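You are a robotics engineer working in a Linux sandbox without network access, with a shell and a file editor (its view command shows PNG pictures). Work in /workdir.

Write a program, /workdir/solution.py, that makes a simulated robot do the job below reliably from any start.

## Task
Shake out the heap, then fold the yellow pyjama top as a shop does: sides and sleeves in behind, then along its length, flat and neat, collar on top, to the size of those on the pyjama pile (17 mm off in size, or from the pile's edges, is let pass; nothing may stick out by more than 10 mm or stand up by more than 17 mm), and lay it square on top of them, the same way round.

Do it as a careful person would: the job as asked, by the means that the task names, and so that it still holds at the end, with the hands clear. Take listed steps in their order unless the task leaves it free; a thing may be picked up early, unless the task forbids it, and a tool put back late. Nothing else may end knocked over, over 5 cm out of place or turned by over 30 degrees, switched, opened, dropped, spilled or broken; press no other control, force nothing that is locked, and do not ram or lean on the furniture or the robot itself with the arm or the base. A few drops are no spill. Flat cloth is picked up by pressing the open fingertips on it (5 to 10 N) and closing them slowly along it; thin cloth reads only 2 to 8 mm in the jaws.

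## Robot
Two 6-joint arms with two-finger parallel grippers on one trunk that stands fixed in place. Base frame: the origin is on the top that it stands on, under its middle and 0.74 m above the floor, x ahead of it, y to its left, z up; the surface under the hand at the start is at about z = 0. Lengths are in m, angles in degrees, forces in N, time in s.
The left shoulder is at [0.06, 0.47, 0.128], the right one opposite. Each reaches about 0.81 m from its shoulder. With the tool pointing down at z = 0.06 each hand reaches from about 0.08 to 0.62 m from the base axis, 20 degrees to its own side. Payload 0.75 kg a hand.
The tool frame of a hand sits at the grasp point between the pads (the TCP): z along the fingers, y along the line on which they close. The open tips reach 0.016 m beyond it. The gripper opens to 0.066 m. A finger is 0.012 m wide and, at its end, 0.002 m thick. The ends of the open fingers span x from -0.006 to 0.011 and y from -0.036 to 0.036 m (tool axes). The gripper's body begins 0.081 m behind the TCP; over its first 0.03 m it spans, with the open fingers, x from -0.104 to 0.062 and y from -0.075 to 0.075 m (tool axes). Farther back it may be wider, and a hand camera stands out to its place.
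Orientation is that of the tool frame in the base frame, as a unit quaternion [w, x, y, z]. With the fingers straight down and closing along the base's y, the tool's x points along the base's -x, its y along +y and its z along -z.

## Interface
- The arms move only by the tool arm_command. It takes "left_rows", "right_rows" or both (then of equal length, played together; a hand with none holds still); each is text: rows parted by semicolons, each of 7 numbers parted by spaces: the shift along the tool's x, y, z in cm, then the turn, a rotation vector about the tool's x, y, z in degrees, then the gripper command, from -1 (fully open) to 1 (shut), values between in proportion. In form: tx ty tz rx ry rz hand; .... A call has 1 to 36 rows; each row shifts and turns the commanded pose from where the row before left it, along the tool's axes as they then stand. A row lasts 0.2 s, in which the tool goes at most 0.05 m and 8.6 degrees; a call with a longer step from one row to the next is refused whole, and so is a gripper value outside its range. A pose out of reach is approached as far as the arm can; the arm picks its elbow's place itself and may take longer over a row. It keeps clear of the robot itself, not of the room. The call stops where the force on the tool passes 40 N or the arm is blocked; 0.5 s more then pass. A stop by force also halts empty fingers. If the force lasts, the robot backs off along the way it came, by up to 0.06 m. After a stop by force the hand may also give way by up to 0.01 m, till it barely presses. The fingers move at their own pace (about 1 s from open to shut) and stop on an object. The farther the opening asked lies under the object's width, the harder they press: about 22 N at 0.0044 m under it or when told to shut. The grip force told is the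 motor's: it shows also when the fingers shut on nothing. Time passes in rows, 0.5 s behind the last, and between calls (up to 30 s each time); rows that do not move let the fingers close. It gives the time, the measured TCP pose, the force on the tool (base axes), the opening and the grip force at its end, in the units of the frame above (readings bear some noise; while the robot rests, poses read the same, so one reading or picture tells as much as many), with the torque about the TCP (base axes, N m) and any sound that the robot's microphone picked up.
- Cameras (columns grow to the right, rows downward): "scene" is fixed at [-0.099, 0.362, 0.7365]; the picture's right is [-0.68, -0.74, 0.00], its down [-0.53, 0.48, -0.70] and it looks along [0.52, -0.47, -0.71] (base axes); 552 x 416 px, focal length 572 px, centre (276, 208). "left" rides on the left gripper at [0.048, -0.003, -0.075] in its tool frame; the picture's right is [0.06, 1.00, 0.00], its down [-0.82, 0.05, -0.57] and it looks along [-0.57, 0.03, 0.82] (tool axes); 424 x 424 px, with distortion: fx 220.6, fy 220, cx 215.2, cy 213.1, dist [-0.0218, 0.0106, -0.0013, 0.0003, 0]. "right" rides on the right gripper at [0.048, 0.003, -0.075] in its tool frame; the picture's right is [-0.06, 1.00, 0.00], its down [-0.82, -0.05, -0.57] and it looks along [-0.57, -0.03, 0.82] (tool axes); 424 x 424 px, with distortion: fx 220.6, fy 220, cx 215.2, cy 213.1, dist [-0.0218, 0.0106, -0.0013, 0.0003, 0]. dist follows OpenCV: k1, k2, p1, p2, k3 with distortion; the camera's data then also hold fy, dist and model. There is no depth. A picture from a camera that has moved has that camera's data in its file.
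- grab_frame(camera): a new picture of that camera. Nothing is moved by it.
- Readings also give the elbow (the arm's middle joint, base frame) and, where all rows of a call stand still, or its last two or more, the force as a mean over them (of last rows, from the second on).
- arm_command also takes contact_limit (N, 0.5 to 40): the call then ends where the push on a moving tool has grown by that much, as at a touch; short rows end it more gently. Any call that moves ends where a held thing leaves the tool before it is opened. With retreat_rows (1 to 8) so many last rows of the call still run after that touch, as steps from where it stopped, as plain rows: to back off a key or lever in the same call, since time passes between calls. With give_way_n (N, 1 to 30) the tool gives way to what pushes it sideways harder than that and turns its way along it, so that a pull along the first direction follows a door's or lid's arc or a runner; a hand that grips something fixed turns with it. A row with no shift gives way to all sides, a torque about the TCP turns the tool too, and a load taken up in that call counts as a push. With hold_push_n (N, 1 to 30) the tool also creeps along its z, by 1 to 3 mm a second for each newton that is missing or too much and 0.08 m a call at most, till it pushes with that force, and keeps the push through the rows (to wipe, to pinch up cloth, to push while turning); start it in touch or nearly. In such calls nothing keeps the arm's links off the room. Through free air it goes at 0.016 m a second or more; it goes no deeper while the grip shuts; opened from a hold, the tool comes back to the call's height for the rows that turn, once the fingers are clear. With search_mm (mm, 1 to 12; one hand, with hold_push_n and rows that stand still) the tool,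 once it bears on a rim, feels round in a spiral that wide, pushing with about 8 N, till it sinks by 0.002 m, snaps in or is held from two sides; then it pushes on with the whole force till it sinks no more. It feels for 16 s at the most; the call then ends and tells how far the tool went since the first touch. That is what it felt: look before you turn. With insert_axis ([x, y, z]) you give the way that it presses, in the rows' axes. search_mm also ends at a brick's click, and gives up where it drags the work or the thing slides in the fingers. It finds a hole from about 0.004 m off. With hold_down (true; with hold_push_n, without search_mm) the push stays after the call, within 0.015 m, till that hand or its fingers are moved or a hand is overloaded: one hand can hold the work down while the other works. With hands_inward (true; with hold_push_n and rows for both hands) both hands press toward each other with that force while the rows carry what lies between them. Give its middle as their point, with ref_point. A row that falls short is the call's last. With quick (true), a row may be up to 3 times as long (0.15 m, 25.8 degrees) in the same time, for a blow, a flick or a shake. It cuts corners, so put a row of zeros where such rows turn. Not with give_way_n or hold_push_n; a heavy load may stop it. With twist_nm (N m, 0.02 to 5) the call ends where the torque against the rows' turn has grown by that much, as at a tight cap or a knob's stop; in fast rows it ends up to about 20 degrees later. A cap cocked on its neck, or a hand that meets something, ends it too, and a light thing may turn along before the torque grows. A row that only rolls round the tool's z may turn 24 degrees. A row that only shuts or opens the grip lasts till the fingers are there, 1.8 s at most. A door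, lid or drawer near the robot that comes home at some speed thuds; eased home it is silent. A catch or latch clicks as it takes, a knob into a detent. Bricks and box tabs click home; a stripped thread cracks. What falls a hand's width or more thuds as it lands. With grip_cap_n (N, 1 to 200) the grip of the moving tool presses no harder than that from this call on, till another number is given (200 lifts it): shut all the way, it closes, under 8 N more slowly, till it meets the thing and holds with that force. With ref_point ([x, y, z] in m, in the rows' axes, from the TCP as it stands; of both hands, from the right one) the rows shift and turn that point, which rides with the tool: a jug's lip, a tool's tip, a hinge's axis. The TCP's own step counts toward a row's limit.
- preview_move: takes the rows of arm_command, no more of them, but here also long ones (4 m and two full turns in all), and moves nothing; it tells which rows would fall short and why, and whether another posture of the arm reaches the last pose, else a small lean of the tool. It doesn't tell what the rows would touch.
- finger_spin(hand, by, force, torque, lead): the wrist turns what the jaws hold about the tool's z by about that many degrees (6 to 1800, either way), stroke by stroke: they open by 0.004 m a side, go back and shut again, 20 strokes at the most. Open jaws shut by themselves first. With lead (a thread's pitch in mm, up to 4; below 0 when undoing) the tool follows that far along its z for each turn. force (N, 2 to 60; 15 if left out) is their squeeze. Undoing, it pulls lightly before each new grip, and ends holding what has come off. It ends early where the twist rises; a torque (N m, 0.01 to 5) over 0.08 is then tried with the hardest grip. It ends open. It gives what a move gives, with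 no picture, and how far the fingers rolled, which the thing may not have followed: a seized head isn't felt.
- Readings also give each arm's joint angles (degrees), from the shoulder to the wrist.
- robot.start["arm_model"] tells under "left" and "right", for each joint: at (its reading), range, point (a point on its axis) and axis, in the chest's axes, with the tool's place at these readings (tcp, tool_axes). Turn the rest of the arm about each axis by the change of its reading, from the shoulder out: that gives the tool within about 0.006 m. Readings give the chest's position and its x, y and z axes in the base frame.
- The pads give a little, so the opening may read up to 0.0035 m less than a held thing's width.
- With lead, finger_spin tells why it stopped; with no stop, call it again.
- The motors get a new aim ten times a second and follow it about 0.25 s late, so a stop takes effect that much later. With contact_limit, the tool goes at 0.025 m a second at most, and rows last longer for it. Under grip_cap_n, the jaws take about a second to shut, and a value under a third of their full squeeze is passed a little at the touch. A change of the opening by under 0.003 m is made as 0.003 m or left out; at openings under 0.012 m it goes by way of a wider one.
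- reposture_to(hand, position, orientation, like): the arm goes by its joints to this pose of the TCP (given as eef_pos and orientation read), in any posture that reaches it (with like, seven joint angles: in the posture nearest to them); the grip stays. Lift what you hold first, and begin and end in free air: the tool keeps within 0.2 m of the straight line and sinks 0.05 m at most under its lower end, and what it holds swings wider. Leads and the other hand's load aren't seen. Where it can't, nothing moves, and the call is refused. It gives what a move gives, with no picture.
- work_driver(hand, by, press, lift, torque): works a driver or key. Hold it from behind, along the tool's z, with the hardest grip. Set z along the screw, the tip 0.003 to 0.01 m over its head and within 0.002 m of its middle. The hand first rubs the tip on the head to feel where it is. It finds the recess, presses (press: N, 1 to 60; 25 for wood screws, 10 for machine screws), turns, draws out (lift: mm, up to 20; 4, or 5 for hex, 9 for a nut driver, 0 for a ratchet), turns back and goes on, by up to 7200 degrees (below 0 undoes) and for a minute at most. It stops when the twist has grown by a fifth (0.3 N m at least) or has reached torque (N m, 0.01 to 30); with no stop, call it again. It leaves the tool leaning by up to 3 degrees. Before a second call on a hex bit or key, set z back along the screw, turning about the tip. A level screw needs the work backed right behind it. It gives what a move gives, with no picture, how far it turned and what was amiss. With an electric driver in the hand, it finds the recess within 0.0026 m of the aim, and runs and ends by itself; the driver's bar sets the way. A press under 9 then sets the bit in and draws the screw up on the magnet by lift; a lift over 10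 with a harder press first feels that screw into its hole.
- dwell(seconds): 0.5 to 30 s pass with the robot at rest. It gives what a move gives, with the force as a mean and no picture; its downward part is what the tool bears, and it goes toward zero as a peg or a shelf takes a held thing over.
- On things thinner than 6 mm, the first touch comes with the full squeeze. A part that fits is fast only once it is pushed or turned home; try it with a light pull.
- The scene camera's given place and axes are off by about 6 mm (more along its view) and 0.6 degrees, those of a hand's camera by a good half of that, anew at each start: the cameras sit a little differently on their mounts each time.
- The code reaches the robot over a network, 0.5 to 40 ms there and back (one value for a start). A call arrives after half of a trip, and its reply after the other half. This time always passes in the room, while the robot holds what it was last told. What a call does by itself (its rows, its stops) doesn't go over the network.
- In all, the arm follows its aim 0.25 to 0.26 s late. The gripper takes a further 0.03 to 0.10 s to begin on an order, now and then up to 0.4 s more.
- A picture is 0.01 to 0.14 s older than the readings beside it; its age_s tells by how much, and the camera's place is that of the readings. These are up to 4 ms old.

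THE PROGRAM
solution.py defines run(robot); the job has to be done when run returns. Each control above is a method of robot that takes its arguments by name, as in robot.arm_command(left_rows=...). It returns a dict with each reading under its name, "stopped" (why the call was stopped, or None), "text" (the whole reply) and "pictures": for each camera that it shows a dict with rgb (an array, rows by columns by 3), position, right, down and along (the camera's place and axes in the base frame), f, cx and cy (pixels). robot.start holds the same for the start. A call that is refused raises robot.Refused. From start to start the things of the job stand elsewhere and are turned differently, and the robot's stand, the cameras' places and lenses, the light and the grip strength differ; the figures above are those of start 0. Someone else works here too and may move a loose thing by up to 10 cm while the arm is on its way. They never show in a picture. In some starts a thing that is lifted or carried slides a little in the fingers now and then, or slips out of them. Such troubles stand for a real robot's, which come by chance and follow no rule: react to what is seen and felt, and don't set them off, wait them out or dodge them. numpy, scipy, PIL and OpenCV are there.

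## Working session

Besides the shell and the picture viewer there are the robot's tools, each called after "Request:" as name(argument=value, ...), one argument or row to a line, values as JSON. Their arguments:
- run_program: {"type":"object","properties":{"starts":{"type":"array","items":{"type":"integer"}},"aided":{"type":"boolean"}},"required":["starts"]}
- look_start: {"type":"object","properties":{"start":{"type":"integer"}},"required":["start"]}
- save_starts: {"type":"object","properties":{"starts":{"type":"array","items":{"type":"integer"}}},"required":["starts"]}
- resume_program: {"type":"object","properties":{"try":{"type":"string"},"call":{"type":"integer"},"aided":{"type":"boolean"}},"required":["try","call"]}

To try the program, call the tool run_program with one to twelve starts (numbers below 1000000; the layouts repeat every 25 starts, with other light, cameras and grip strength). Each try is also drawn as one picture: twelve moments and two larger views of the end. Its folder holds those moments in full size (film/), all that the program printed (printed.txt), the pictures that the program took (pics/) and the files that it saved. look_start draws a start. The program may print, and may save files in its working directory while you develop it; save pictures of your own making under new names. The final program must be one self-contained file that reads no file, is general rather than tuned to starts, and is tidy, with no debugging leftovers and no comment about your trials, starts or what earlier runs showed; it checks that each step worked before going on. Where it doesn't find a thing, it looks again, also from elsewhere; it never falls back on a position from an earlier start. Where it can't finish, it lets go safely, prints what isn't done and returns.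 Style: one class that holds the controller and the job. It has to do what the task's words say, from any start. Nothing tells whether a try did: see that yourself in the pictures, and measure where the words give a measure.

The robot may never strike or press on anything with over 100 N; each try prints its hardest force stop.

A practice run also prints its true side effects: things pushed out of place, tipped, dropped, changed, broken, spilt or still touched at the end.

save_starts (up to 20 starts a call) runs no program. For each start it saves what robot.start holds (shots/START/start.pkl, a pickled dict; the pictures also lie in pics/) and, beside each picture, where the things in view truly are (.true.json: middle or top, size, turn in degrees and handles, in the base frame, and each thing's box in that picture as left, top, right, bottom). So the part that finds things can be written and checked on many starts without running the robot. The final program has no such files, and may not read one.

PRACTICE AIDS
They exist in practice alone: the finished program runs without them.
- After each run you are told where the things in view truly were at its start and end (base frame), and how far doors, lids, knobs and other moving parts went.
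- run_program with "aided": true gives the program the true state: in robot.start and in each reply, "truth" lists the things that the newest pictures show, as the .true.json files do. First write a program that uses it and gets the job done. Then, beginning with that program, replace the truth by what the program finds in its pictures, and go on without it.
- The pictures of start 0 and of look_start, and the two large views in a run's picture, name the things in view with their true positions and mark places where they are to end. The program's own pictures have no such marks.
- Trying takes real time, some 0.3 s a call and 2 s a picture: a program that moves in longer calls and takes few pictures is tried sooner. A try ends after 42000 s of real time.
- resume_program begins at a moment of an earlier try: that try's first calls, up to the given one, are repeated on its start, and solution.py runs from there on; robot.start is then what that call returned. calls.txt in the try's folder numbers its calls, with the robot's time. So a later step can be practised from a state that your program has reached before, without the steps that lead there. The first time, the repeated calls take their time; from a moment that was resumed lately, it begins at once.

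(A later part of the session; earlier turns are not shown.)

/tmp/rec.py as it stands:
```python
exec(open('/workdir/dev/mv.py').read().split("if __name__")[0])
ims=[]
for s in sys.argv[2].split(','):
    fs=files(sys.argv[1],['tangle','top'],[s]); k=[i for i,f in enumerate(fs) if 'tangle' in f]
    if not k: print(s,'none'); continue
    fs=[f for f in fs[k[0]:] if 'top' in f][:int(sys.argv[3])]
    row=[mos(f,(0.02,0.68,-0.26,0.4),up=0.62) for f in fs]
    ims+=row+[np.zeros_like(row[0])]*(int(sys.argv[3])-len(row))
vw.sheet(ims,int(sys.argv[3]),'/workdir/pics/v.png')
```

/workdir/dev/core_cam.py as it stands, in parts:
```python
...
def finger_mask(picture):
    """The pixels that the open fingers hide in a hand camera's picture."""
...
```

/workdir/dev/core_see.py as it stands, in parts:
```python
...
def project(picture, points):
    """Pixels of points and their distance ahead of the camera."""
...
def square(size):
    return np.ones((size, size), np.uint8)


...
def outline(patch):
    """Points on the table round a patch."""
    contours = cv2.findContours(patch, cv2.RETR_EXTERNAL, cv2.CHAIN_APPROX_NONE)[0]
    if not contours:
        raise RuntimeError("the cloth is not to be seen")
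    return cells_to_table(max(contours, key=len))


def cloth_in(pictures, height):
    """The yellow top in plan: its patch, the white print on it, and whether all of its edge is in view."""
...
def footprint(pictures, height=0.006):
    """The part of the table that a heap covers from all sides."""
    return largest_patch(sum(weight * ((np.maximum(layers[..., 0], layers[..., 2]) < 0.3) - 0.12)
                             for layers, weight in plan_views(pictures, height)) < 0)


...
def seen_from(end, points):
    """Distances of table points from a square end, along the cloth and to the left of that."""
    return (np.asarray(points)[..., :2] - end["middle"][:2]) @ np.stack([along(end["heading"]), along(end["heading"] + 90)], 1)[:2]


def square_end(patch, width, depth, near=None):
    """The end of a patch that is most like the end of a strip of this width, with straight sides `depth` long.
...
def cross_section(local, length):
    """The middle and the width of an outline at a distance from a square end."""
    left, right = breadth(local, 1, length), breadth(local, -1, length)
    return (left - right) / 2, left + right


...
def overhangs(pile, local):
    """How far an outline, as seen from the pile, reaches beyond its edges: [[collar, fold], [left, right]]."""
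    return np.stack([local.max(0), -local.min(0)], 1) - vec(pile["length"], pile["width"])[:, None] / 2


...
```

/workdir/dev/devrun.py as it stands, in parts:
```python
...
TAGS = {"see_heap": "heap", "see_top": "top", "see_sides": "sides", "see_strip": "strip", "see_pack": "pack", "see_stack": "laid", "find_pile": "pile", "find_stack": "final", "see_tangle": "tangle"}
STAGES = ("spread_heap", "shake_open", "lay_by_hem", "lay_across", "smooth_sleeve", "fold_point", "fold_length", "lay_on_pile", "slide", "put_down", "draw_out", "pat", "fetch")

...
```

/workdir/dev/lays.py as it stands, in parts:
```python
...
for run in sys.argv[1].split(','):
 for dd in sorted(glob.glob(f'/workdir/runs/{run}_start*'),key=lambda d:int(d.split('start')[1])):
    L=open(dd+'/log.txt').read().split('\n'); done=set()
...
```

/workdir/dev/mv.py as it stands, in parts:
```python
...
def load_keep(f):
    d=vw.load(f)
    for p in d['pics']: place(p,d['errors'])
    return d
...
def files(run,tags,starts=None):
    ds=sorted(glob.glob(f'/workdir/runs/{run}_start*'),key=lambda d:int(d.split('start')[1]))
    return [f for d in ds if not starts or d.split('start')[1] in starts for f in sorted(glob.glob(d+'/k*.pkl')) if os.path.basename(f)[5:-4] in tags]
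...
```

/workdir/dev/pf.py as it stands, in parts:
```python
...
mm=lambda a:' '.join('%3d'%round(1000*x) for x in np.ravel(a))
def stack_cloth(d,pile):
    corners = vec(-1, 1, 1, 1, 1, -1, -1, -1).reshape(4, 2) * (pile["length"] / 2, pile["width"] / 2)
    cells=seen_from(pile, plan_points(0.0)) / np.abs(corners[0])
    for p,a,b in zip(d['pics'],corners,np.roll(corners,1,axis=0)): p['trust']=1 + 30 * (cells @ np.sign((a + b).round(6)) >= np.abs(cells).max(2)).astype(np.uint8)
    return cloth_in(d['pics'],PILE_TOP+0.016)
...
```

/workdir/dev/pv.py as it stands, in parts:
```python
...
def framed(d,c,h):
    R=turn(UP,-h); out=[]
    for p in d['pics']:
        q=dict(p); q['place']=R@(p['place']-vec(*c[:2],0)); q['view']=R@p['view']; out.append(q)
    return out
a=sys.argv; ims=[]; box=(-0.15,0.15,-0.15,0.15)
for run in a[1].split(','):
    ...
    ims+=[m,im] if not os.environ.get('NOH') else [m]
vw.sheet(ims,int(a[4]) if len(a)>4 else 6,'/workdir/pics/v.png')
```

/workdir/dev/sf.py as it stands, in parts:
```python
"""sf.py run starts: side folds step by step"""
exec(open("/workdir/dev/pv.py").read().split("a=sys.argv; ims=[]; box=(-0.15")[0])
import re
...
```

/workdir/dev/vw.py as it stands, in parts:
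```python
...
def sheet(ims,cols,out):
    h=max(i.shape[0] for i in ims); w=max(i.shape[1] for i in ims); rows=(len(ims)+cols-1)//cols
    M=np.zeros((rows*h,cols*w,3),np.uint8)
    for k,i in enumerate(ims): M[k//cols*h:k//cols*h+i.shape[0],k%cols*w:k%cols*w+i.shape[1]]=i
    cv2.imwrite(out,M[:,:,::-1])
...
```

```bash
cd /workdir; cat > dev/fl.py <<'EOF'
"""fl.py run starts which cols: blended overhead view of laid keeps (which = list of indices or 'end' = last of each attempt)"""
exec(open("/workdir/dev/pv.py").read().split("a=sys.argv; ims=[]; box=(-0.15")[0])
a=sys.argv; ims=[]; box=(-0.145,0.145,-0.13,0.13)
for run in a[1].split(','):
 for dd in sorted(glob.glob(f'/workdir/runs/{run}_start*'),key=lambda d:int(d.split('start')[1])):
    s=dd.split('start')[1]
    if a[2]!='all' and s not in a[2].split(','): continue
    fs=files(run,['laid'],[s]); n=[int(f[-12:-9]) for f in fs]
    if a[3]=='end': fs=[f for f,k,m in zip(fs,n,n[1:]+[999]) if m>k+4]
    elif a[3]!='all': fs=[fs[int(k)] for k in a[3].split(',') if len(fs)>int(k)>=-len(fs)]
    for f in fs:
        d=load_keep(f); c,h=d['pile']['middle'],d['pile']['heading']
        X,Y=np.meshgrid(np.arange(box[1],box[0],-.0008),np.arange(box[3],box[2],-.0008),indexing='ij'); tot=acc=0
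        for p in framed(d,c,h):
            px_=project(p,np.stack([X,Y,np.full(X.shape,0.06)],-1))[0]
            w=cv2.remap(1-cv2.dilate(finger_mask(p),square(15)).astype('f4'),px_,None,cv2.INTER_LINEAR)*cv2.remap(p['layers'][...,3].astype('f4')/255,px_,None,cv2.INTER_LINEAR)**4
            w=w*np.exp(-((X-p['place'][0])**2+(Y-p['place'][1])**2)/0.05**2)+1e-12*w
            acc=acc+w[...,None]*cv2.remap(p['rgb'],px_,None,cv2.INTER_CUBIC); tot=tot+w
        m=(acc/(tot[...,None]+1e-30)).clip(0,255).astype('u1'); H,W=X.shape
        cv2.rectangle(m,(W//2-118,H//2-143),(W//2+118,H//2+143),(255,255,255),1)
        cv2.putText(m,s+' '+f[-12:-9]+(' z%d'%(1000*d['truth']['top_z']-42) if d['truth'] else ''),(4,14),0,0.5,(255,255,255),1); ims.append(m)
vw.sheet(ims,int(a[4]),'/workdir/pics/v.png')
EOF
python3 dev/fl.py 029 all end 5
```

```text
(no output)
```

View /workdir/pics/v.png

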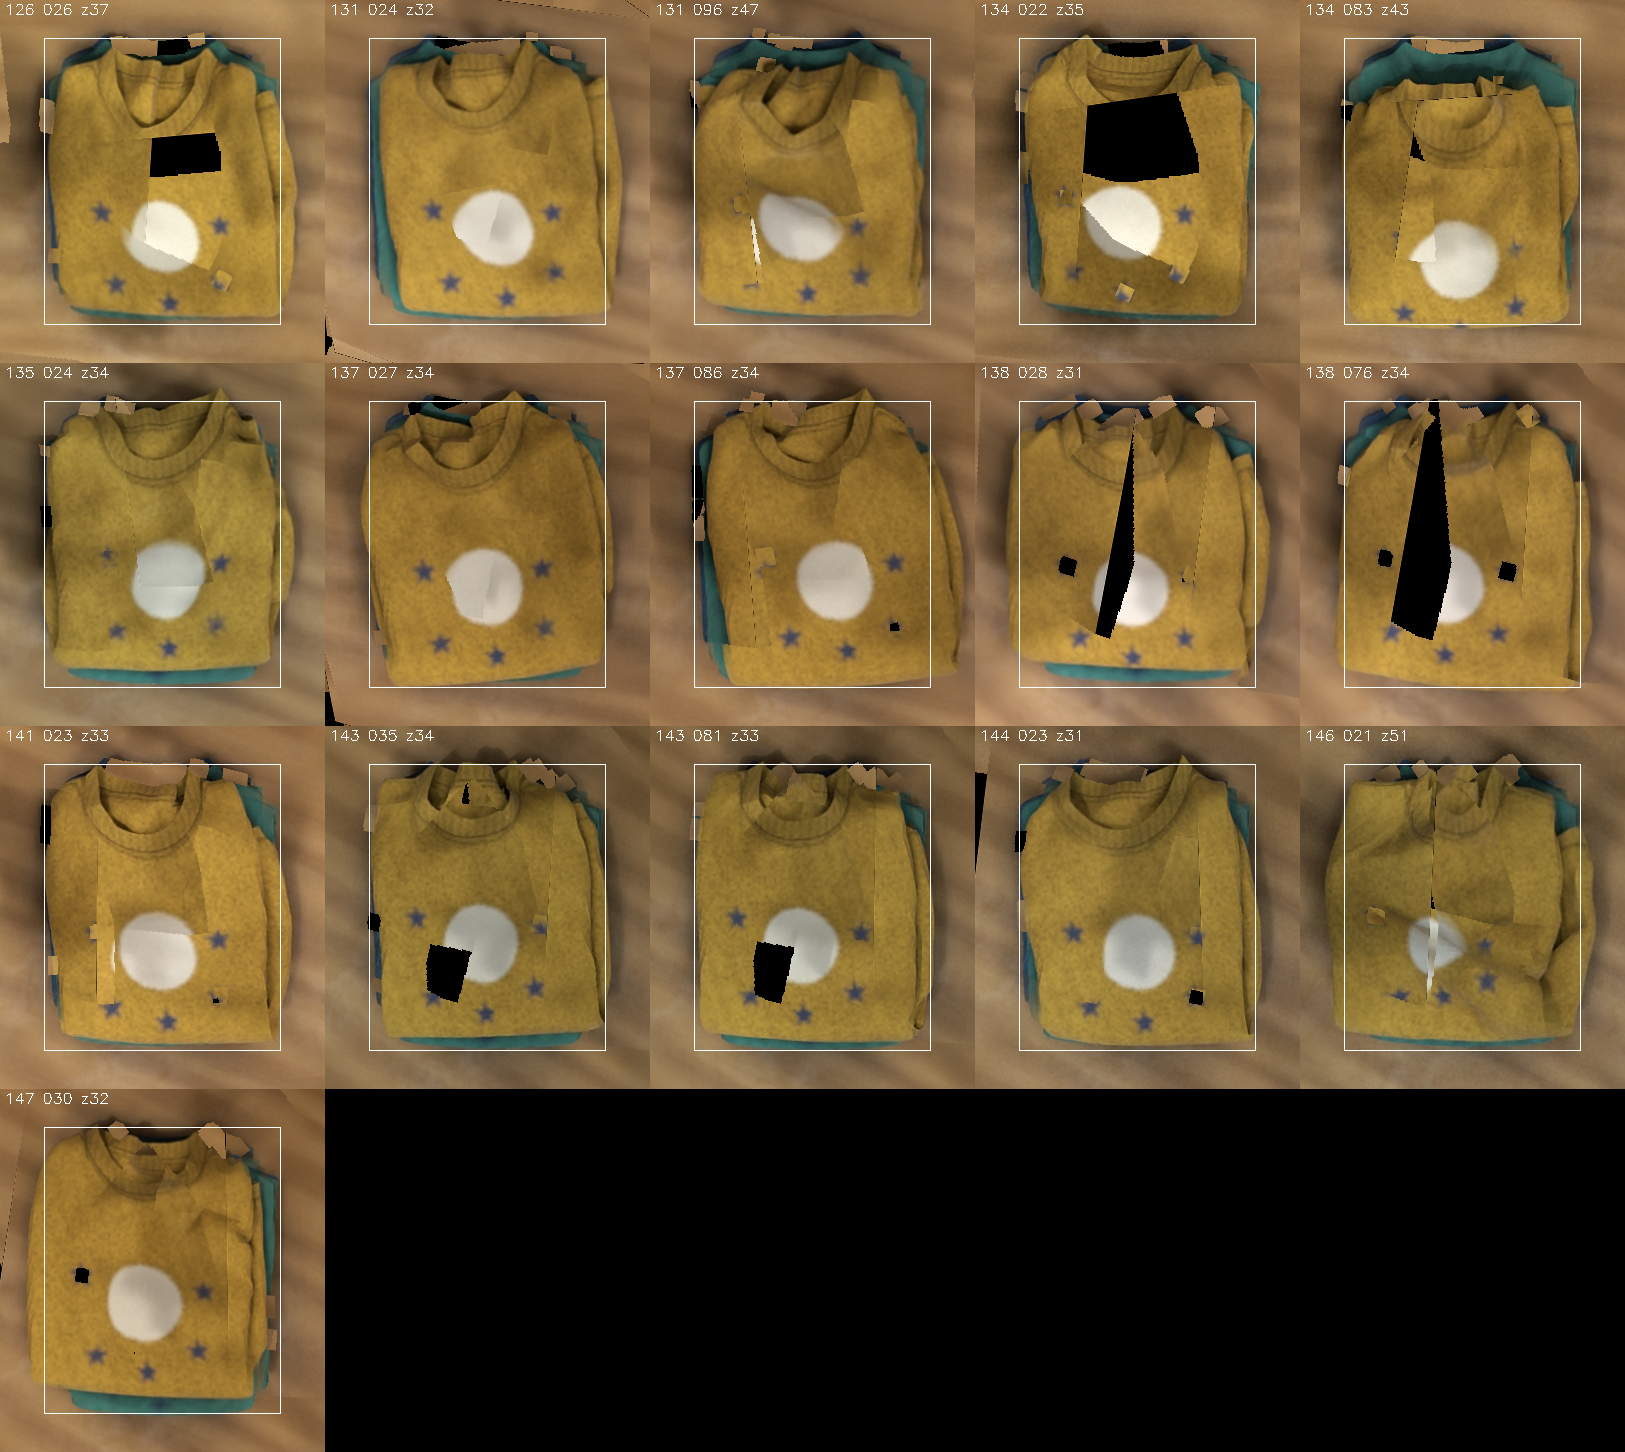

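```bash
cd /workdir; cat > /tmp/lf.py <<'EOF'
exec(open('/workdir/dev/pf.py').read().split("if __name__=='__main__'")[0])
import re
def tips(line):
    return {h:np.array(x.split(),float) for h,x in re.findall(r' ([lr]) \[([^\]]*)\]',line)}
for run in sys.argv[1].split(','):
  for dd in sorted(glob.glob(f'/workdir/runs/{run}_start*'),key=lambda d:int(d.split('start')[1])):
    s=dd.split('start')[1]; L=open(dd+'/log.txt').read().split('\n')
    for i in [j for j,x in enumerate(L) if 'PINCH fold_length right' in x and 'PINCH' not in L[j+1] and len(tips(L[j+1]))==2]:
        ks=[int(x.split('KEEP ')[1].split()[0]) for x in L[:i] if 'KEEP' in x and ' strip ' in x][-2:]
        k=ks[0] if run>='029' else ks[-1]
        d=load_keep(f'{dd}/k{k:03d}_strip.pkl'); e=square_end(cloth_in(d['pics'],0.009)['patch'],0.186,0.3,180)
        m0,w0=cross_section(e['local'],0.03); m1,w1=cross_section(e['local'],0.35)
        if run>='029':
            c=load_keep(f'{dd}/k{ks[1]:03d}_strip.pkl'); mc,wc=cross_section(seen_from(e,outline(footprint(c['pics'],0.009))),0.03)
        else: mc,wc=m0,w0
        jl=[j for j in range(i) if 'PINCH fold_length left' in L[j]][-1]
        a={**tips(L[jl-1]),**tips(L[i-1])}; b=tips(L[i+1]); r=tips(L[i+2])
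        f=lambda t,m:mm([seen_from(e,t[h])[1]-m for h in 'rl'])
        kp=[int(x.split('KEEP ')[1].split()[0]) for x in L[i:] if 'KEEP' in x and ' pack ' in x][0]
        p=load_keep(f'{dd}/k{kp:03d}_pack.pkl'); pl=seen_from(e,outline(footprint(p['pics'],0.012)))
        C=lambda d:np.array(sorted(seen_from(e,np.array(d['truth']['own_corners'][:2])).tolist(),key=lambda p:-p[1]))[:,1]
        print(s,'hem',mm([m0,w0]),'close',mm([mc,wc]),'chest',mm([m1,w1]),'| pinched R,L',f(a,mc),'carried',f(b,m1),'z',mm([b['r'][2],b['l'][2]]),'up',f(r,m1),'| corners',mm(C(d)-mc),'->',mm(C(p)-m1),'| strip mid',mm([cross_section(e['local'],u)[0]-m1 for u in (.1,.18,.25,.3)]),'w',mm([cross_section(e['local'],u)[1] for u in (.1,.18,.25,.3)]))
EOF
python3 /tmp/lf.py 028,029
```

```text
100 hem   0 167 close   0 167 chest  -4 170 | pinched R,L  64 -65 carried  64 -64 z  27  33 up  67 -66 | corners  17 -16 ->  46 -17 | strip mid   2   4   7   3 w 160 160 154 162
102 hem   0 158 close   0 158 chest  -3 164 | pinched R,L  51 -60 carried  63 -58 z  28  27 up  65 -61 | corners  33  12 ->  41  -2 | strip mid   2   2   3   2 w 164 168 168 170
103 hem   0 170 close   0 170 chest  -4 174 | pinched R,L  57 -66 carried  67 -65 z  28  33 up  69 -66 | corners  17 -15 ->  30 -17 | strip mid   3   7   5   4 w 164 158 162 166
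104 hem  -1 174 close  -1 174 chest  -6 170 | pinched R,L  63 -70 carried  70 -68 z  26  32 up  72 -70 | corners  20 -13 ->  58 -21 | strip mid   5   7   8   4 w 174 170 164 168
105 hem -12 191 close -12 191 chest  -3 169 | pinched R,L  71 -81 carried  75 -75 z  28  30 up  79 -77 | corners  55 -13 ->  63 -12 | strip mid   2   4   2   2 w 173 169 165 166
107 hem  -2 162 close  -2 162 chest  -3 170 | pinched R,L  52 -62 carried  60 -63 z  28  32 up  63 -60 | corners   4  -1 ->  23 -10 | strip mid   3   5   3   1 w 166 160 158 166
108 hem  -4 156 close  -4 156 chest  -5 172 | pinched R,L  54 -59 carried  59 -59 z  27  33 up  63 -61 | corners  26  -1 ->  43 -12 | strip mid   4   5   6   3 w 158 164 166 168
111 hem   2 155 close   2 155 chest   0 169 | pinched R,L  55 -54 carried  60 -58 z  28  30 up  62 -60 | corners  17 -28 ->  26 -42 | strip mid   1   1  -1   6 w 165 167 169 173
111 hem   1 162 close   1 162 chest   4 176 | pinched R,L  54 -63 carried  61 -63 z  30  30 up  63 -65 | corners  32 -14 ->  48 -12 | strip mid  -8  -6  -5  -3 w 162 170 170 166
114 hem  -1 166 close  -1 166 chest  -4 172 | pinched R,L  58 -64 carried  64 -64 z  27  29 up  66 -66 | corners  13 -15 ->  47 -16 | strip mid   5   5   4   3 w 162 166 166 168
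115 hem   0 166 close   0 166 chest  -5 178 | pinched R,L  59 -65 carried  66 -62 z  25  33 up  68 -67 | corners  21   1 ->  43 -21 | strip mid   3   7   6   3 w 160 160 160 168
120 hem  -2 162 close  -2 162 chest  -4 174 | pinched R,L  56 -62 carried  63 -61 z  25  34 up  66 -62 | corners  17 -11 ->  41 -10 | strip mid   4   4   5   2 w 162 166 164 170Traceback (most recent call last):
  File "/tmp/lf.py", line 19, in <module>
    kp=[int(x.split('KEEP ')[1].split()[0]) for x in L[i:] if 'KEEP' in x and ' pack ' in x][0]
       ~~~~~~~~~~~~~~~~~~~~~~~~~~~~~~~~~~~~~~~~~~~~~~~~~~~~~~~~~~~~~~~~~~~~~~~~~~~~~~~~~~~~~^^^
IndexError: list index out of range
```

```bash
cd /workdir; python3 /tmp/rec.py 029 126,131,134,135,137,138,141,143,144,146,147 9; for s in 126 131 134 135 137 138 141 143 144 146 147; do echo -n "$s: "; sed -n '/ATTEMPT 2/,$p' runs/029_start$s/log.txt | grep -E "PINCH (shake_open|lay_by_hem|lay_across|fetch|fold_point) left|PUT DOWN|PINCH fetch" | sed -E 's/.*PINCH //; s/.*PUT DOWN.*/X/; s/ (left|right).*//; s/shake_open/s/; s/lay_by_hem/H/; s/lay_across/A/; s/fold_point/f/' | tr '\n' ' '; echo; done
```

```text
126: s s s s s A s s s s A X s s H A H X 
131: s s s s s s s s H X s H H f f 
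134: s s s H H X H X s H X H X s H H f f 
135: s A X s s H A H H H H s H H f f 
137: s s s s X s H s H H f f 
138: s X s X s s s H H X H f f 
141: s s H s s s s s s A H s s H A H X 
143: s s X X s s s s H H f f 
144: s s s s s A H H H H s H H f f 
146: s X s s s s A H s H H H A H A H f f 
147: s s s s s s s s s A H H H f 
```

View /workdir/pics/v.png

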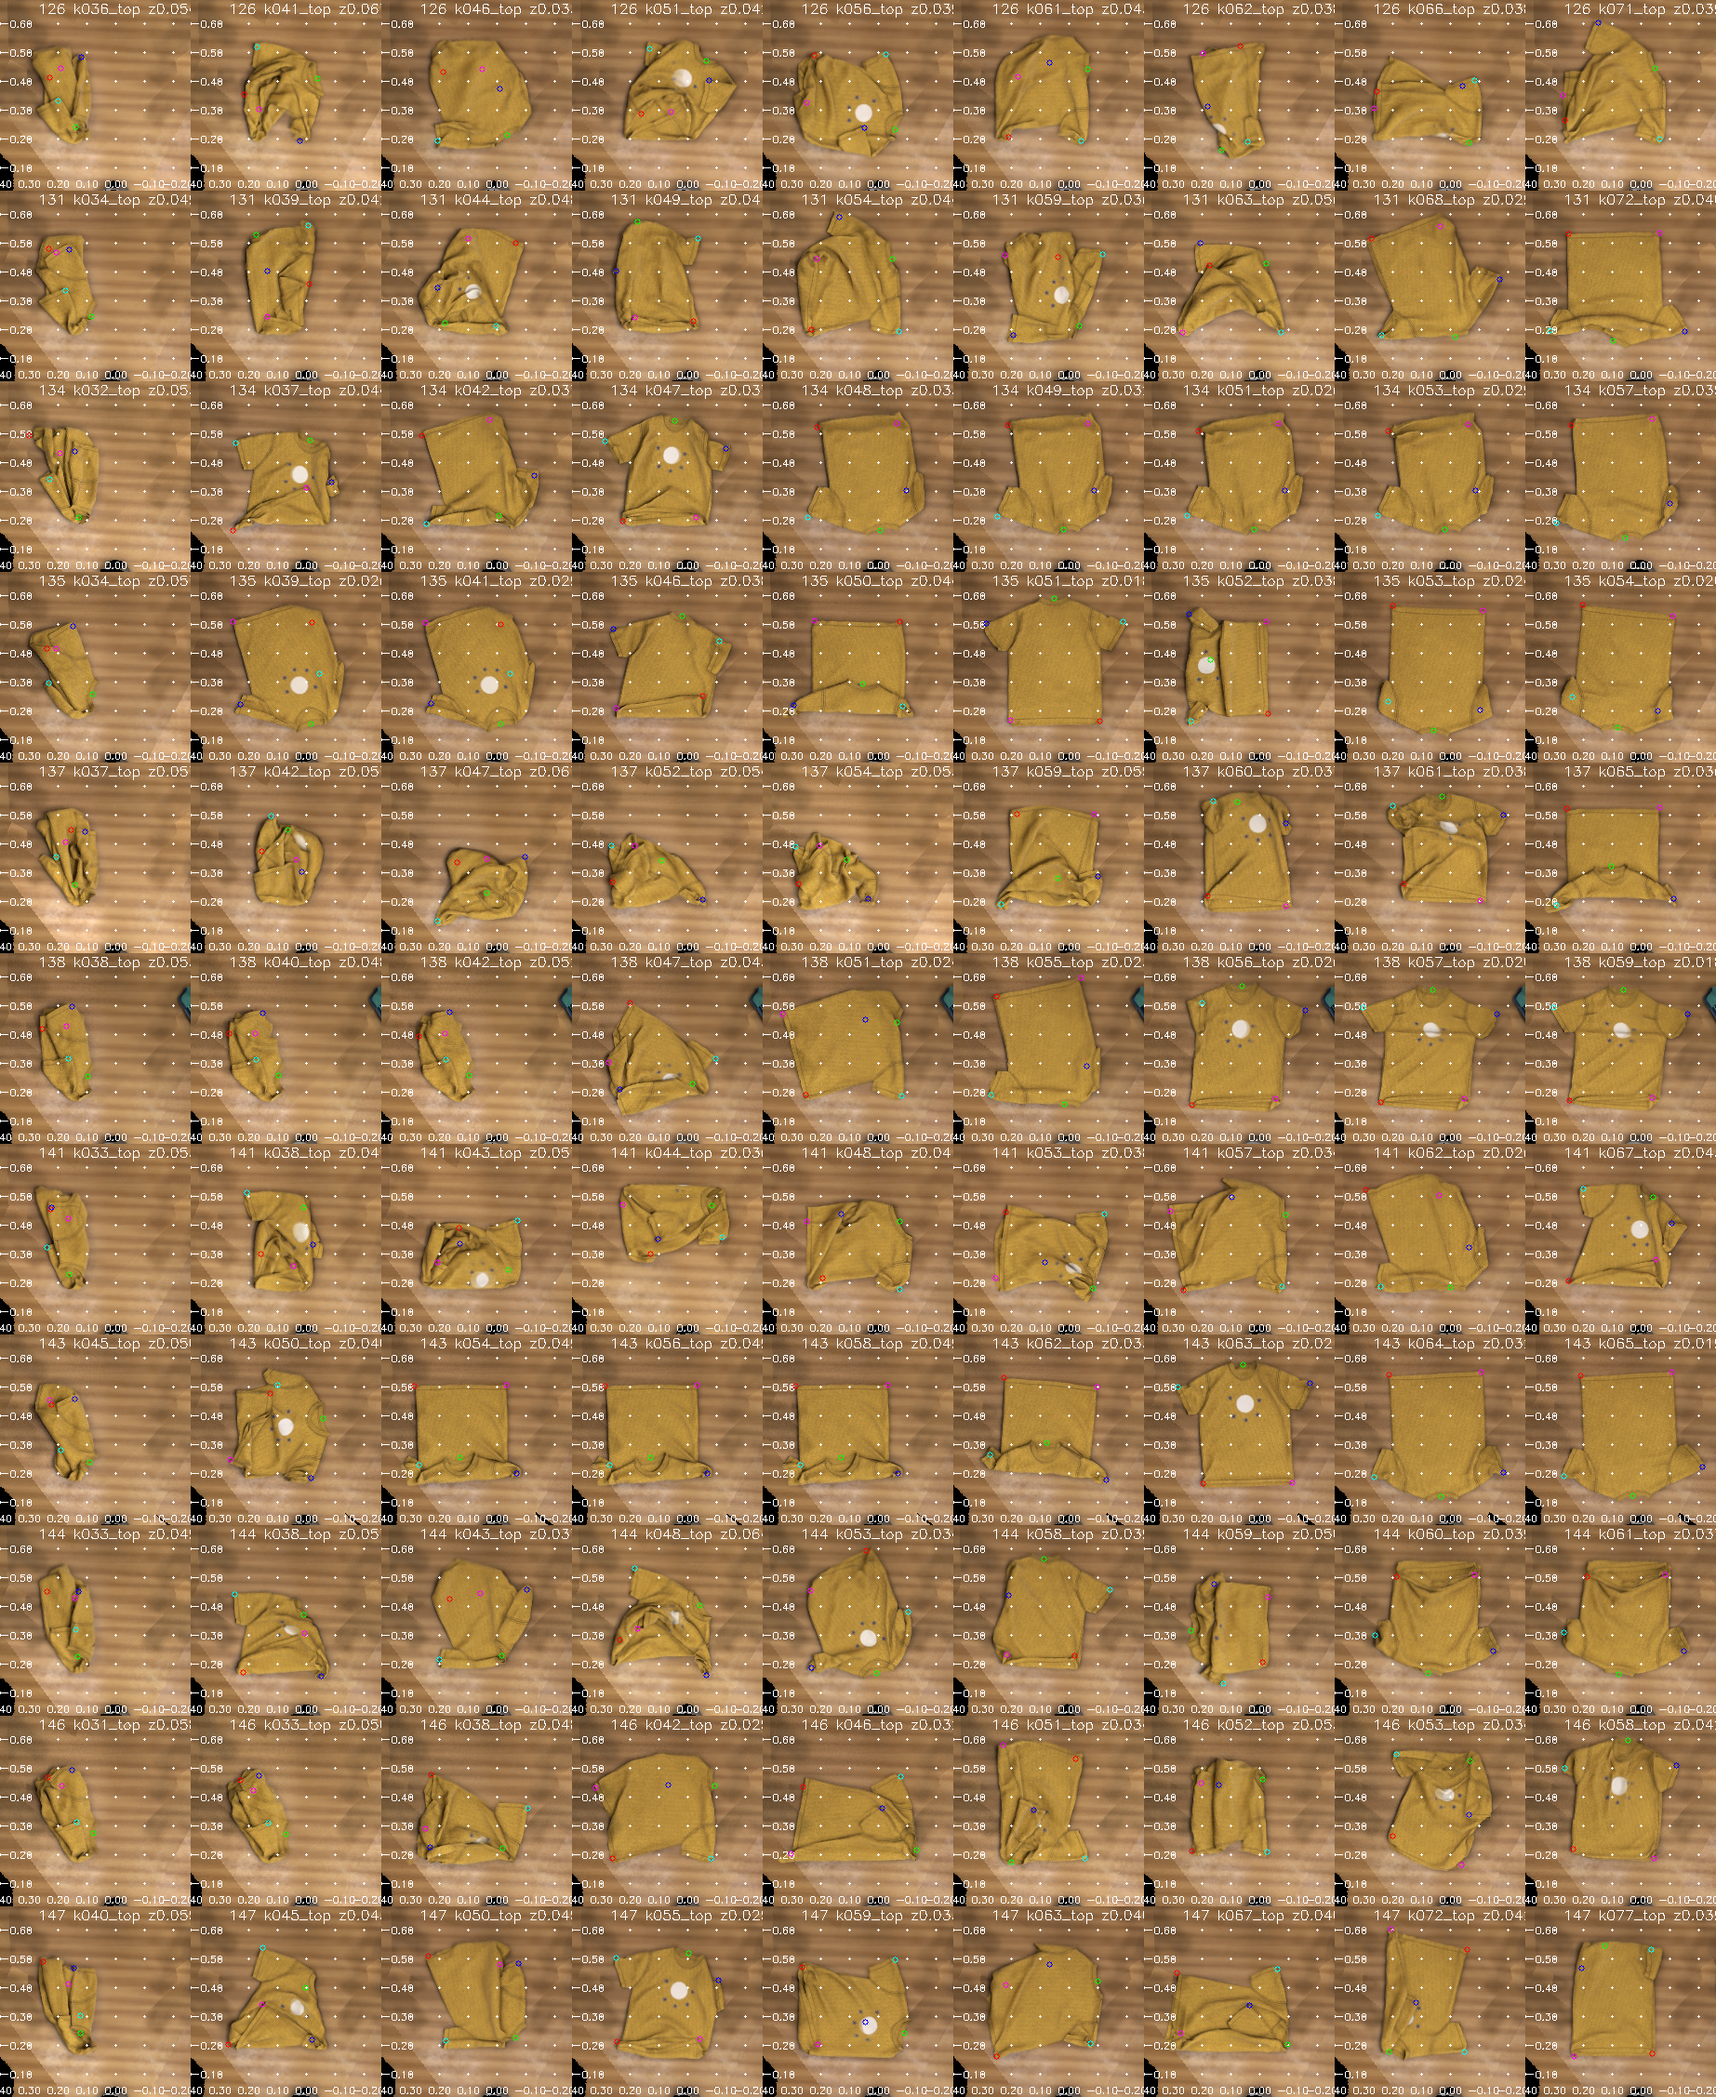

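```bash
cd /workdir; sed -i "s/        kp=\[int(x.split('KEEP ')\[1\].split()\[0\]) for x in L\[i:\] if 'KEEP' in x and ' pack ' in x\]\[0\]/        kp=[int(x.split('KEEP ')[1].split()[0]) for x in L[i:] if 'KEEP' in x and ' pack ' in x]\n        if not kp: continue\n        kp=kp[0]/" /tmp/lf.py; python3 /tmp/lf.py 029; python3 dev/fl.py 027,028 all 0 6
```

```text
126 hem  -2 158 close  -4 150 chest  -3 170 | pinched R,L  48 -57 carried  56 -54 z  28  34 up  58 -57 | corners  40 -11 ->  47  -3 | strip mid   2   4   3   2 w 162 166 168 168
131 hem  -1 157 close  -3 152 chest  -7 169 | pinched R,L  48 -58 carried  58 -56 z  31  33 up  61 -58 | corners  42   0 ->  40 -10 | strip mid   6   9   8   4 w 159 161 163 163
131 hem  -4 180 close  -3 178 chest  -2 176 | pinched R,L  65 -72 carried  70 -72 z  28  30 up  73 -72 | corners  28 -16 ->  50 -26 | strip mid   3   3   2   2 w 166 170 170 172
134 hem   2 134 close   0 130 chest  -9 160 | pinched R,L  41 -41 carried  46 -46 z  28  29 up  49 -48 | corners  10 -30 ->  31  -1 | strip mid   9   9  10   5 w 146 150 148 154
134 hem   1 155 close   0 153 chest  -2 173 | pinched R,L  52 -57 carried  57 -55 z  29  31 up  60 -58 | corners  22 -22 ->  43  -8 | strip mid   0   1   5   2 w 164 164 156 160
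135 hem   1 164 close   1 160 chest  -3 178 | pinched R,L  56 -61 carried  61 -60 z  27  30 up  68 -60 | corners  15 -13 ->  22 -16 | strip mid   1   3   4   2 w 168 168 162 166
135 hem   1 162 close   1 158 chest  -4 172 | pinched R,L  50 -59 carried  60 -59 z  30  30 up  63 -59 | corners  36  -7 ->  46 -11 | strip mid   3   4   7   3 w 164 164 158 166
137 hem   1 166 close   1 162 chest  -8 180 | pinched R,L  57 -63 carried  64 -60 z  26  33 up  68 -63 | corners  27  -6 ->  43 -13 | strip mid   6   8  10   5 w 168 170 166 174
137 hem   2 179 close   1 173 chest  -3 179 | pinched R,L  58 -68 carried  68 -67 z  27  27 up  71 -69 | corners  29 -21 ->  42 -20 | strip mid   2   2   3   2 w 174 181 177 177
138 hem  -1 179 close  -1 171 chest -11 177 | pinched R,L  57 -68 carried  70 -65 z  23  31 up  70 -68 | corners  40 -21 ->  46 -31 | strip mid  10  12  11   6 w 174 177 170 172
138 hem   0 168 close   1 162 chest  -3 170 | pinched R,L  55 -63 carried  61 -61 z  27  33 up  65 -65 | corners  58  -7 ->  61 -14 | strip mid   2   3   3   1 w 172 172 168 168
141 hem  -1 161 close  -4 155 chest  -4 169 | pinched R,L  48 -59 carried  59 -59 z  26  33 up  61 -57 | corners  28  -8 ->  28 -14 | strip mid   4   5   5   2 w 160 165 159 163
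143 hem   0 169 close  -2 164 chest  -2 171 | pinched R,L  58 -63 carried  64 -61 z  29  32 up  67 -64 | corners  27 -12 ->  28 -17 | strip mid   1   2   3   2 w 162 165 163 168
143 hem   0 167 close  -2 163 chest  -2 171 | pinched R,L  57 -62 carried  63 -60 z  28  30 up  67 -62 | corners  24 -10 ->  28 -13 | strip mid   3   4   2   2 w 163 165 165 167
144 hem  -1 150 close  -3 146 chest  -2 168 | pinched R,L  45 -54 carried  55 -52 z  30  34 up  58 -56 | corners  -1  -2 ->   8  -3 | strip mid   0   1   4   2 w 152 162 160 164
144 hem  -2 160 close  -3 151 chest -11 175 | pinched R,L  48 -57 carried  58 -53 z  31  33 up  61 -55 | corners  24  -7 ->  32 -15 | strip mid  11  13  11   5 w 159 160 161 171
146 hem  -1 160 close  -4 150 chest   7 178 | pinched R,L  47 -57 carried  56 -58 z  28  31 up  57 -58 | corners  42  -9 ->  57 -14 | strip mid  -6  -7  -9  -2 w 166 168 162 164
146 hem  -2 178 close  -1 172 chest   2 180 | pinched R,L  62 -66 carried  65 -67 z  30  32 up  67 -66 | corners  34 -26 ->  62 -27 | strip mid  -4  -1  -2  -2 w 176 176 176 178
147 hem  -1 164 close  -1 164 chest  -2 170 | pinched R,L  57 -64 carried  63 -63 z  29  35 up  65 -65 | corners   8 -17 ->  14 -25 | strip mid   3   3   3   1 w 156 164 164 168
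```

View /workdir/pics/v.png

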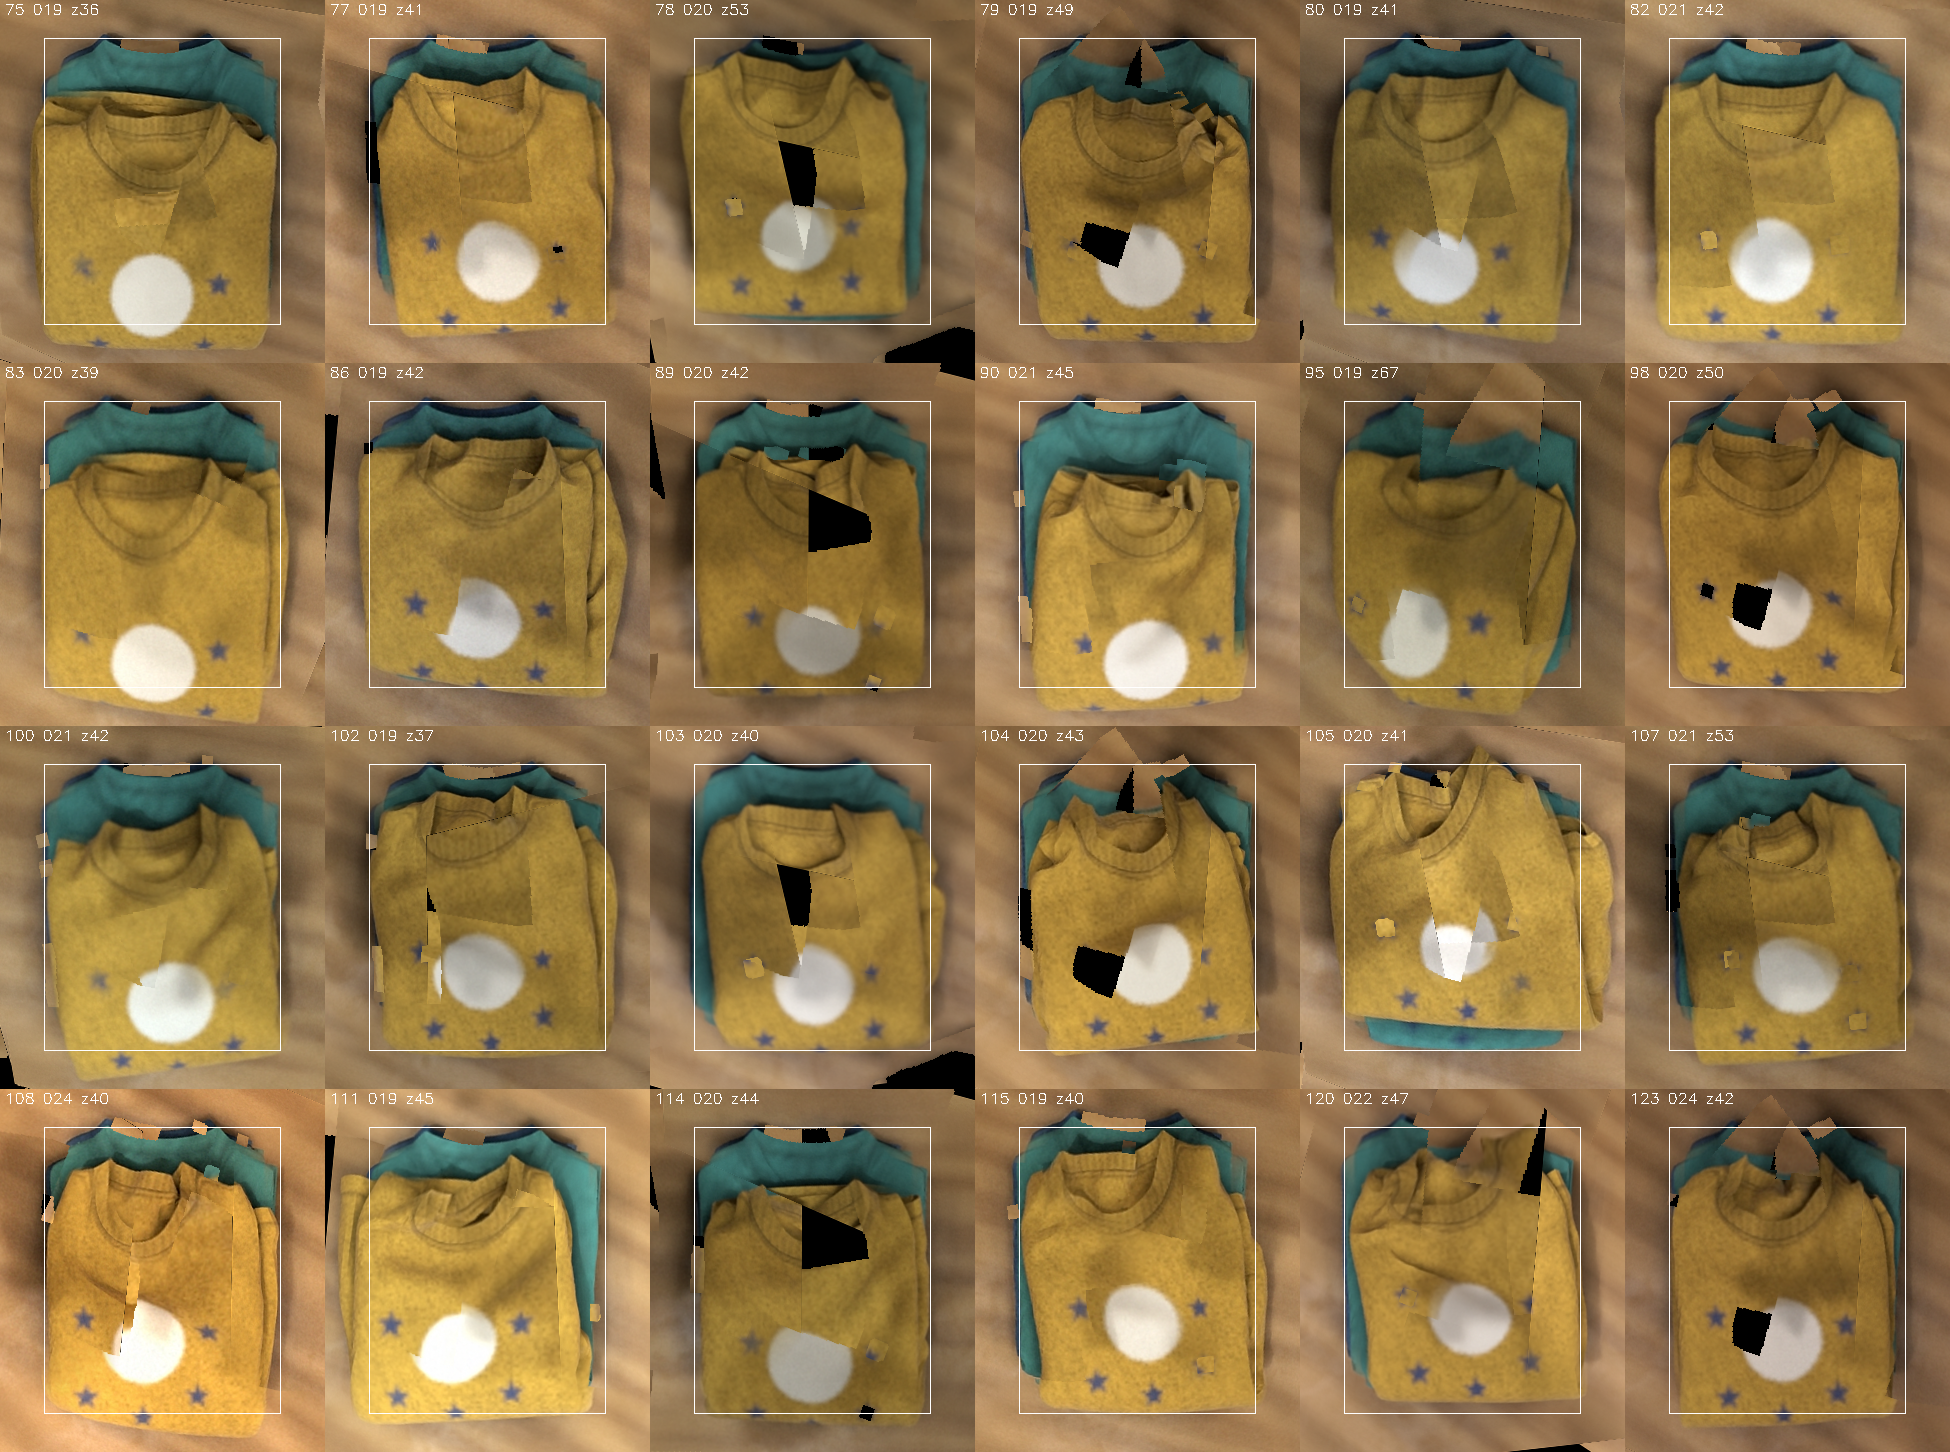

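```bash
cd /workdir; cat > dev/dw.py <<'EOF'
"""dw.py runs: each draw: overhangs before/after (estimated pile), tips' way, true neck/hem/fold shifts"""
exec(open('/workdir/dev/pf.py').read().split("if __name__=='__main__'")[0])
import re
def tips(line):
    return {h:np.array(x.split(),float) for h,x in re.findall(r' ([lr]) \[([^\]]*)\]',line)}
for run in sys.argv[1].split(','):
  for dd in sorted(glob.glob(f'/workdir/runs/{run}_start*'),key=lambda d:int(d.split('start')[1])):
    s=dd.split('start')[1]; L=open(dd+'/log.txt').read().split('\n')
    keep=lambda xs:[int(x.split('KEEP ')[1].split()[0]) for x in xs if 'KEEP' in x and ' laid ' in x]
    for i in [j for j,x in enumerate(L) if 'PINCH draw_out right' in x and len(tips(L[j+1]))==2]:
        if not keep(L[i:]): continue
        A,B=(load_keep(f'{dd}/k{k:03d}_laid.pkl') for k in (keep(L[:i])[-1],keep(L[i:])[0])); P=B['pile']
        oa,ob=(overhangs(P,seen_from(P,outline(stack_cloth(d,d['pile'])['patch']))) for d in (A,B))
        jl=[j for j in range(i) if 'PINCH draw_out left' in L[j]][-1]
        a={**tips(L[jl-1]),**tips(L[i-1])}; b=tips(L[i+1]); way=[seen_from(P,b[h])[0]-seen_from(P,a[h])[0] for h in 'lr']
        u=lambda d,k:seen_from(P,np.array(d['truth'][k]))
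        t='' if not A['truth'] else ' neck '+mm([u(A,'neck')[0],(u(B,'neck')-u(A,'neck'))[0]])+' hem '+mm(u(A,'own_corners')[:2,0])+' d '+mm((u(B,'own_corners')-u(A,'own_corners'))[:2,0])+' cuffs d '+mm((u(B,'own_corners')-u(A,'own_corners'))[2:,0])+' z '+mm([A['truth']['top_z']-.042,B['truth']['top_z']-.042])
        print(s,mm(oa),'->',mm(ob),'| d',mm((ob-oa)[0]),'way',mm(way),'at',mm([seen_from(P,a[h])[0] for h in 'lr']),'g',L[jl].split()[-1][4:],L[i].split()[-1][4:],t)
EOF
python3 dev/dw.py 029,028
```

```text
131 -16   1 -11  13 ->  -1  -7  -8  13 | d  15  -8 way  22  19 at  42  39 g 77 73  neck  82  16 hem  57  40 d   8  13 cuffs d  20  13 z  42  32
134 -21  -1  -3  -6 ->   3  -9  -3  -2 | d  24  -8 way  23  27 at  43  36 g 61 53  neck  85  12 hem  46  60 d  11   8 cuffs d  13   7 z  42  35
135 -26  21  -4  12 ->  10 -14   3  11 | d  36 -35 way  47  48 at  17  34 g 83 18  neck  71  37 hem  44  18 d  41  29 cuffs d  45  28 z  42  34
137 -12   4   5   2 ->   7  -2   8   5 | d  19  -6 way  22  21 at  50  49 g 43 71  neck 100  -3 hem  68  57 d   6   8 cuffs d   8   9 z  42  34
137 -18  11 -10  24 ->  11  -1  -8  25 | d  29 -12 way  31  30 at  46  35 g 34 62  neck  86  27 hem  55  53 d   2   9 cuffs d  18  11 z  40  34
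138 -30   1   9  11 ->  -8 -15  12   9 | d  22 -16 way  29  32 at  29  28 g 77 77  neck  59  33 hem  49  29 d  22  21 cuffs d  25  18 z  43  33
138  -3   7   2   9 ->  -4   2   7   8 | d  -1  -6 way  14  15 at  36  65 g 68 22  neck  83  12 hem  43  48 d   3   0 cuffs d  15  -1 z  52  34
141 -14  -1  -2   8 ->  -2  -6   0   9 | d  12  -5 way  16  18 at  44  37 g 72 68  neck  81  21 hem  65  57 d  10   4 cuffs d  10   7 z  43  33
143 -23  13  -6   8 ->   5  -9   0   5 | d  28 -22 way  35  37 at  34  33 g 62 88  neck  75  42 hem  67  43 d  27  23 cuffs d  32  28 z  45  34
143 -27  10  -5  10 ->   2  -6   0   4 | d  29 -15 way  35  39 at  36  32 g 75 78  neck  76  33 hem  58  34 d  24  25 cuffs d  32  24 z  44  33
144 -23  10  -5   7 ->   9  -4   0   5 | d  31 -14 way  32  36 at  27  35 g 44 65  neck  77  26 hem  57  32 d  13  10 cuffs d  32  16 z  40  31
147 -41  16   7  -5 ->  10 -16   9  -4 | d  51 -32 way  56  57 at  22  13 g 44 59  neck  59  46 hem  28  25 d  51  42 cuffs d  47  42 z  44  33
147  10 -18   9  -4 -> -16   0  14  -7 | d -26  18 way -23 -37 at  75  61 g 48 59  neck 106 -23 hem  81  68 d -21 -30 cuffs d -19 -22 z  33  34
147 -18   2  14  -7 ->   4 -10  17  -8 | d  21 -12 way  22  25 at  48  37 g 78 44  neck  81  19 hem  58  36 d   6  17 cuffs d  17  14 z  34  32
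100 -33  22  -2  -1 -> -13  14  -2  -2 | d  21  -8 way  26  29 at  23  23 g 75 47  neck  51  22 hem  42  24 d  23   8 cuffs d  25  10 z  42  35
102 -17   5   1  10 -> -18   5   1  10 | d   0   1 way   7  12 at  57  53 g 65 49  neck  78   5 hem  50  36 d   2  -3 cuffs d  -3  -4 z  37  32
102 -18   5   2  10 -> -14   4   1  11 | d   4  -1 way   7  12 at  59  50 g 73 49  neck  83  -1 hem  51  33 d   0  -2 cuffs d   1  -1 z  32  33
103 -38   6  -7  14 -> -16   3   7  12 | d  22  -2 way   4   8 at  39  39 g 66 88  neck  72  12 hem  61  36 d   1   6 cuffs d   8  14 z  40  35
103 -18   3   7  12 -> -13   1   8  12 | d   5  -2 way  -5  -9 at  56  55 g 44 82  neck  84   5 hem  62  43 d   1   4 cuffs d   1   1 z  35  34
103 -13   1   8  12 -> -14  -1   6  13 | d  -1  -2 way  -9 -12 at  61  61 g 64 8  neck  89   1 hem  63  47 d   0   1 cuffs d   0   0 z  34  34
104 -14   4  -7   2 -> -11   4   1   0 | d   4   1 way   8   9 at  42  36 g 7 56  neck  83   5 hem  64  38 d   1  -1 cuffs d   1   0 z  43  36
105  11 -18  12  25 ->  -5 -10  16  24 | d -16   7 way  -9 -18 at  83  72 g 2 59  neck  98  -4 hem  37  48 d  -2  -7 cuffs d  -5  -2 z  41  36
107 -24  10  -6   4 ->  -8   6   0   6 | d  15  -5 way   1  -3 at  40  45 g 67 23  neck  68  17 hem  48  17 d   5  -2 cuffs d  12  -3 z  53  39
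108 -28  19   0  -2 -> -14  12   1   3 | d  14  -6 way  23  23 at  44  23 g 66 63  neck  78  13 hem  51  33 d  16  15 cuffs d  19   8 z  40  30
111 -25   5  24 -13 -> -16   7  20 -12 | d   9   2 way  14  18 at  49  45 g 35 2  neck  60  24 hem  64  41 d   9 -13 cuffs d   7  -6 z  45  35
111 -16   7  19 -12 ->  -4   5  19  -5 | d  13  -2 way  11  13 at  56  54 g 43 31  neck  84   7 hem  73  28 d   4   3 cuffs d   6   2 z  35  33
111  -4   4  19  -5 ->  -5   5  19  -5 | d  -2   1 way   3   2 at  66  57 g 31 31  neck  91  -5 hem  77  32 d   1   0 cuffs d   1   0 z  33  32
114 -41   8  -1  -1 -> -21   2   1   0 | d  20  -5 way   5  10 at  30  39 g 59 55  neck  42  29 hem  41  47 d   3   6 cuffs d   5   9 z  44  38
114 -21   2   1   0 -> -25   2   1   0 | d  -4  -1 way  -2  -7 at  40  61 g 73 66  neck  71   3 hem  44  53 d   2   1 cuffs d   4   1 z  38  37
114 -25   2   1   0 -> -15  -2   0  -1 | d  10  -4 way  -2  -4 at  54  58 g 46 55  neck  74   8 hem  46  54 d   0  -2 cuffs d   7   4 z  37  38
115 -12  10  -4  12 -> -14  10   0  13 | d  -2   1 way  10  10 at  37  43 g 78 64  neck  84  -2 hem  52  33 d   2   0 cuffs d   2  -2 z  40  35
115 -18  13   0  13 -> -17  12   5  14 | d   1  -1 way  16  17 at  44  35 g 67 62  neck  80   4 hem  52  31 d   2  -1 cuffs d   4   0 z  35  37
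115 -17  11   6  14 -> -13   7   7  14 | d   4  -4 way  13  15 at  54  38 g 7 34  neck  84   3 hem  54  30 d   1  -1 cuffs d   7   1 z  37  37
123 -21  12   0  -7 -> -17  11   1  -7 | d   4  -1 way   2  -1 at  51  45 g 65 18  neck  69  14 hem  61  54 d   3   1 cuffs d   4  -1 z  42  32
123 -17  11   0  -7 -> -21  13   1  -5 | d  -4   2 way  -6  -3 at  57  56 g 62 18  neck  84  -4 hem  64  55 d  -2 -18 cuffs d  -7 -10 z  32  31
123 -21  15   1  -5 -> -20  11   3  -4 | d   2  -4 way   1   4 at  45  48 g 7 31  neck  78   7 hem  60  35 d   5   6 cuffs d   7   5 z  31  33
```

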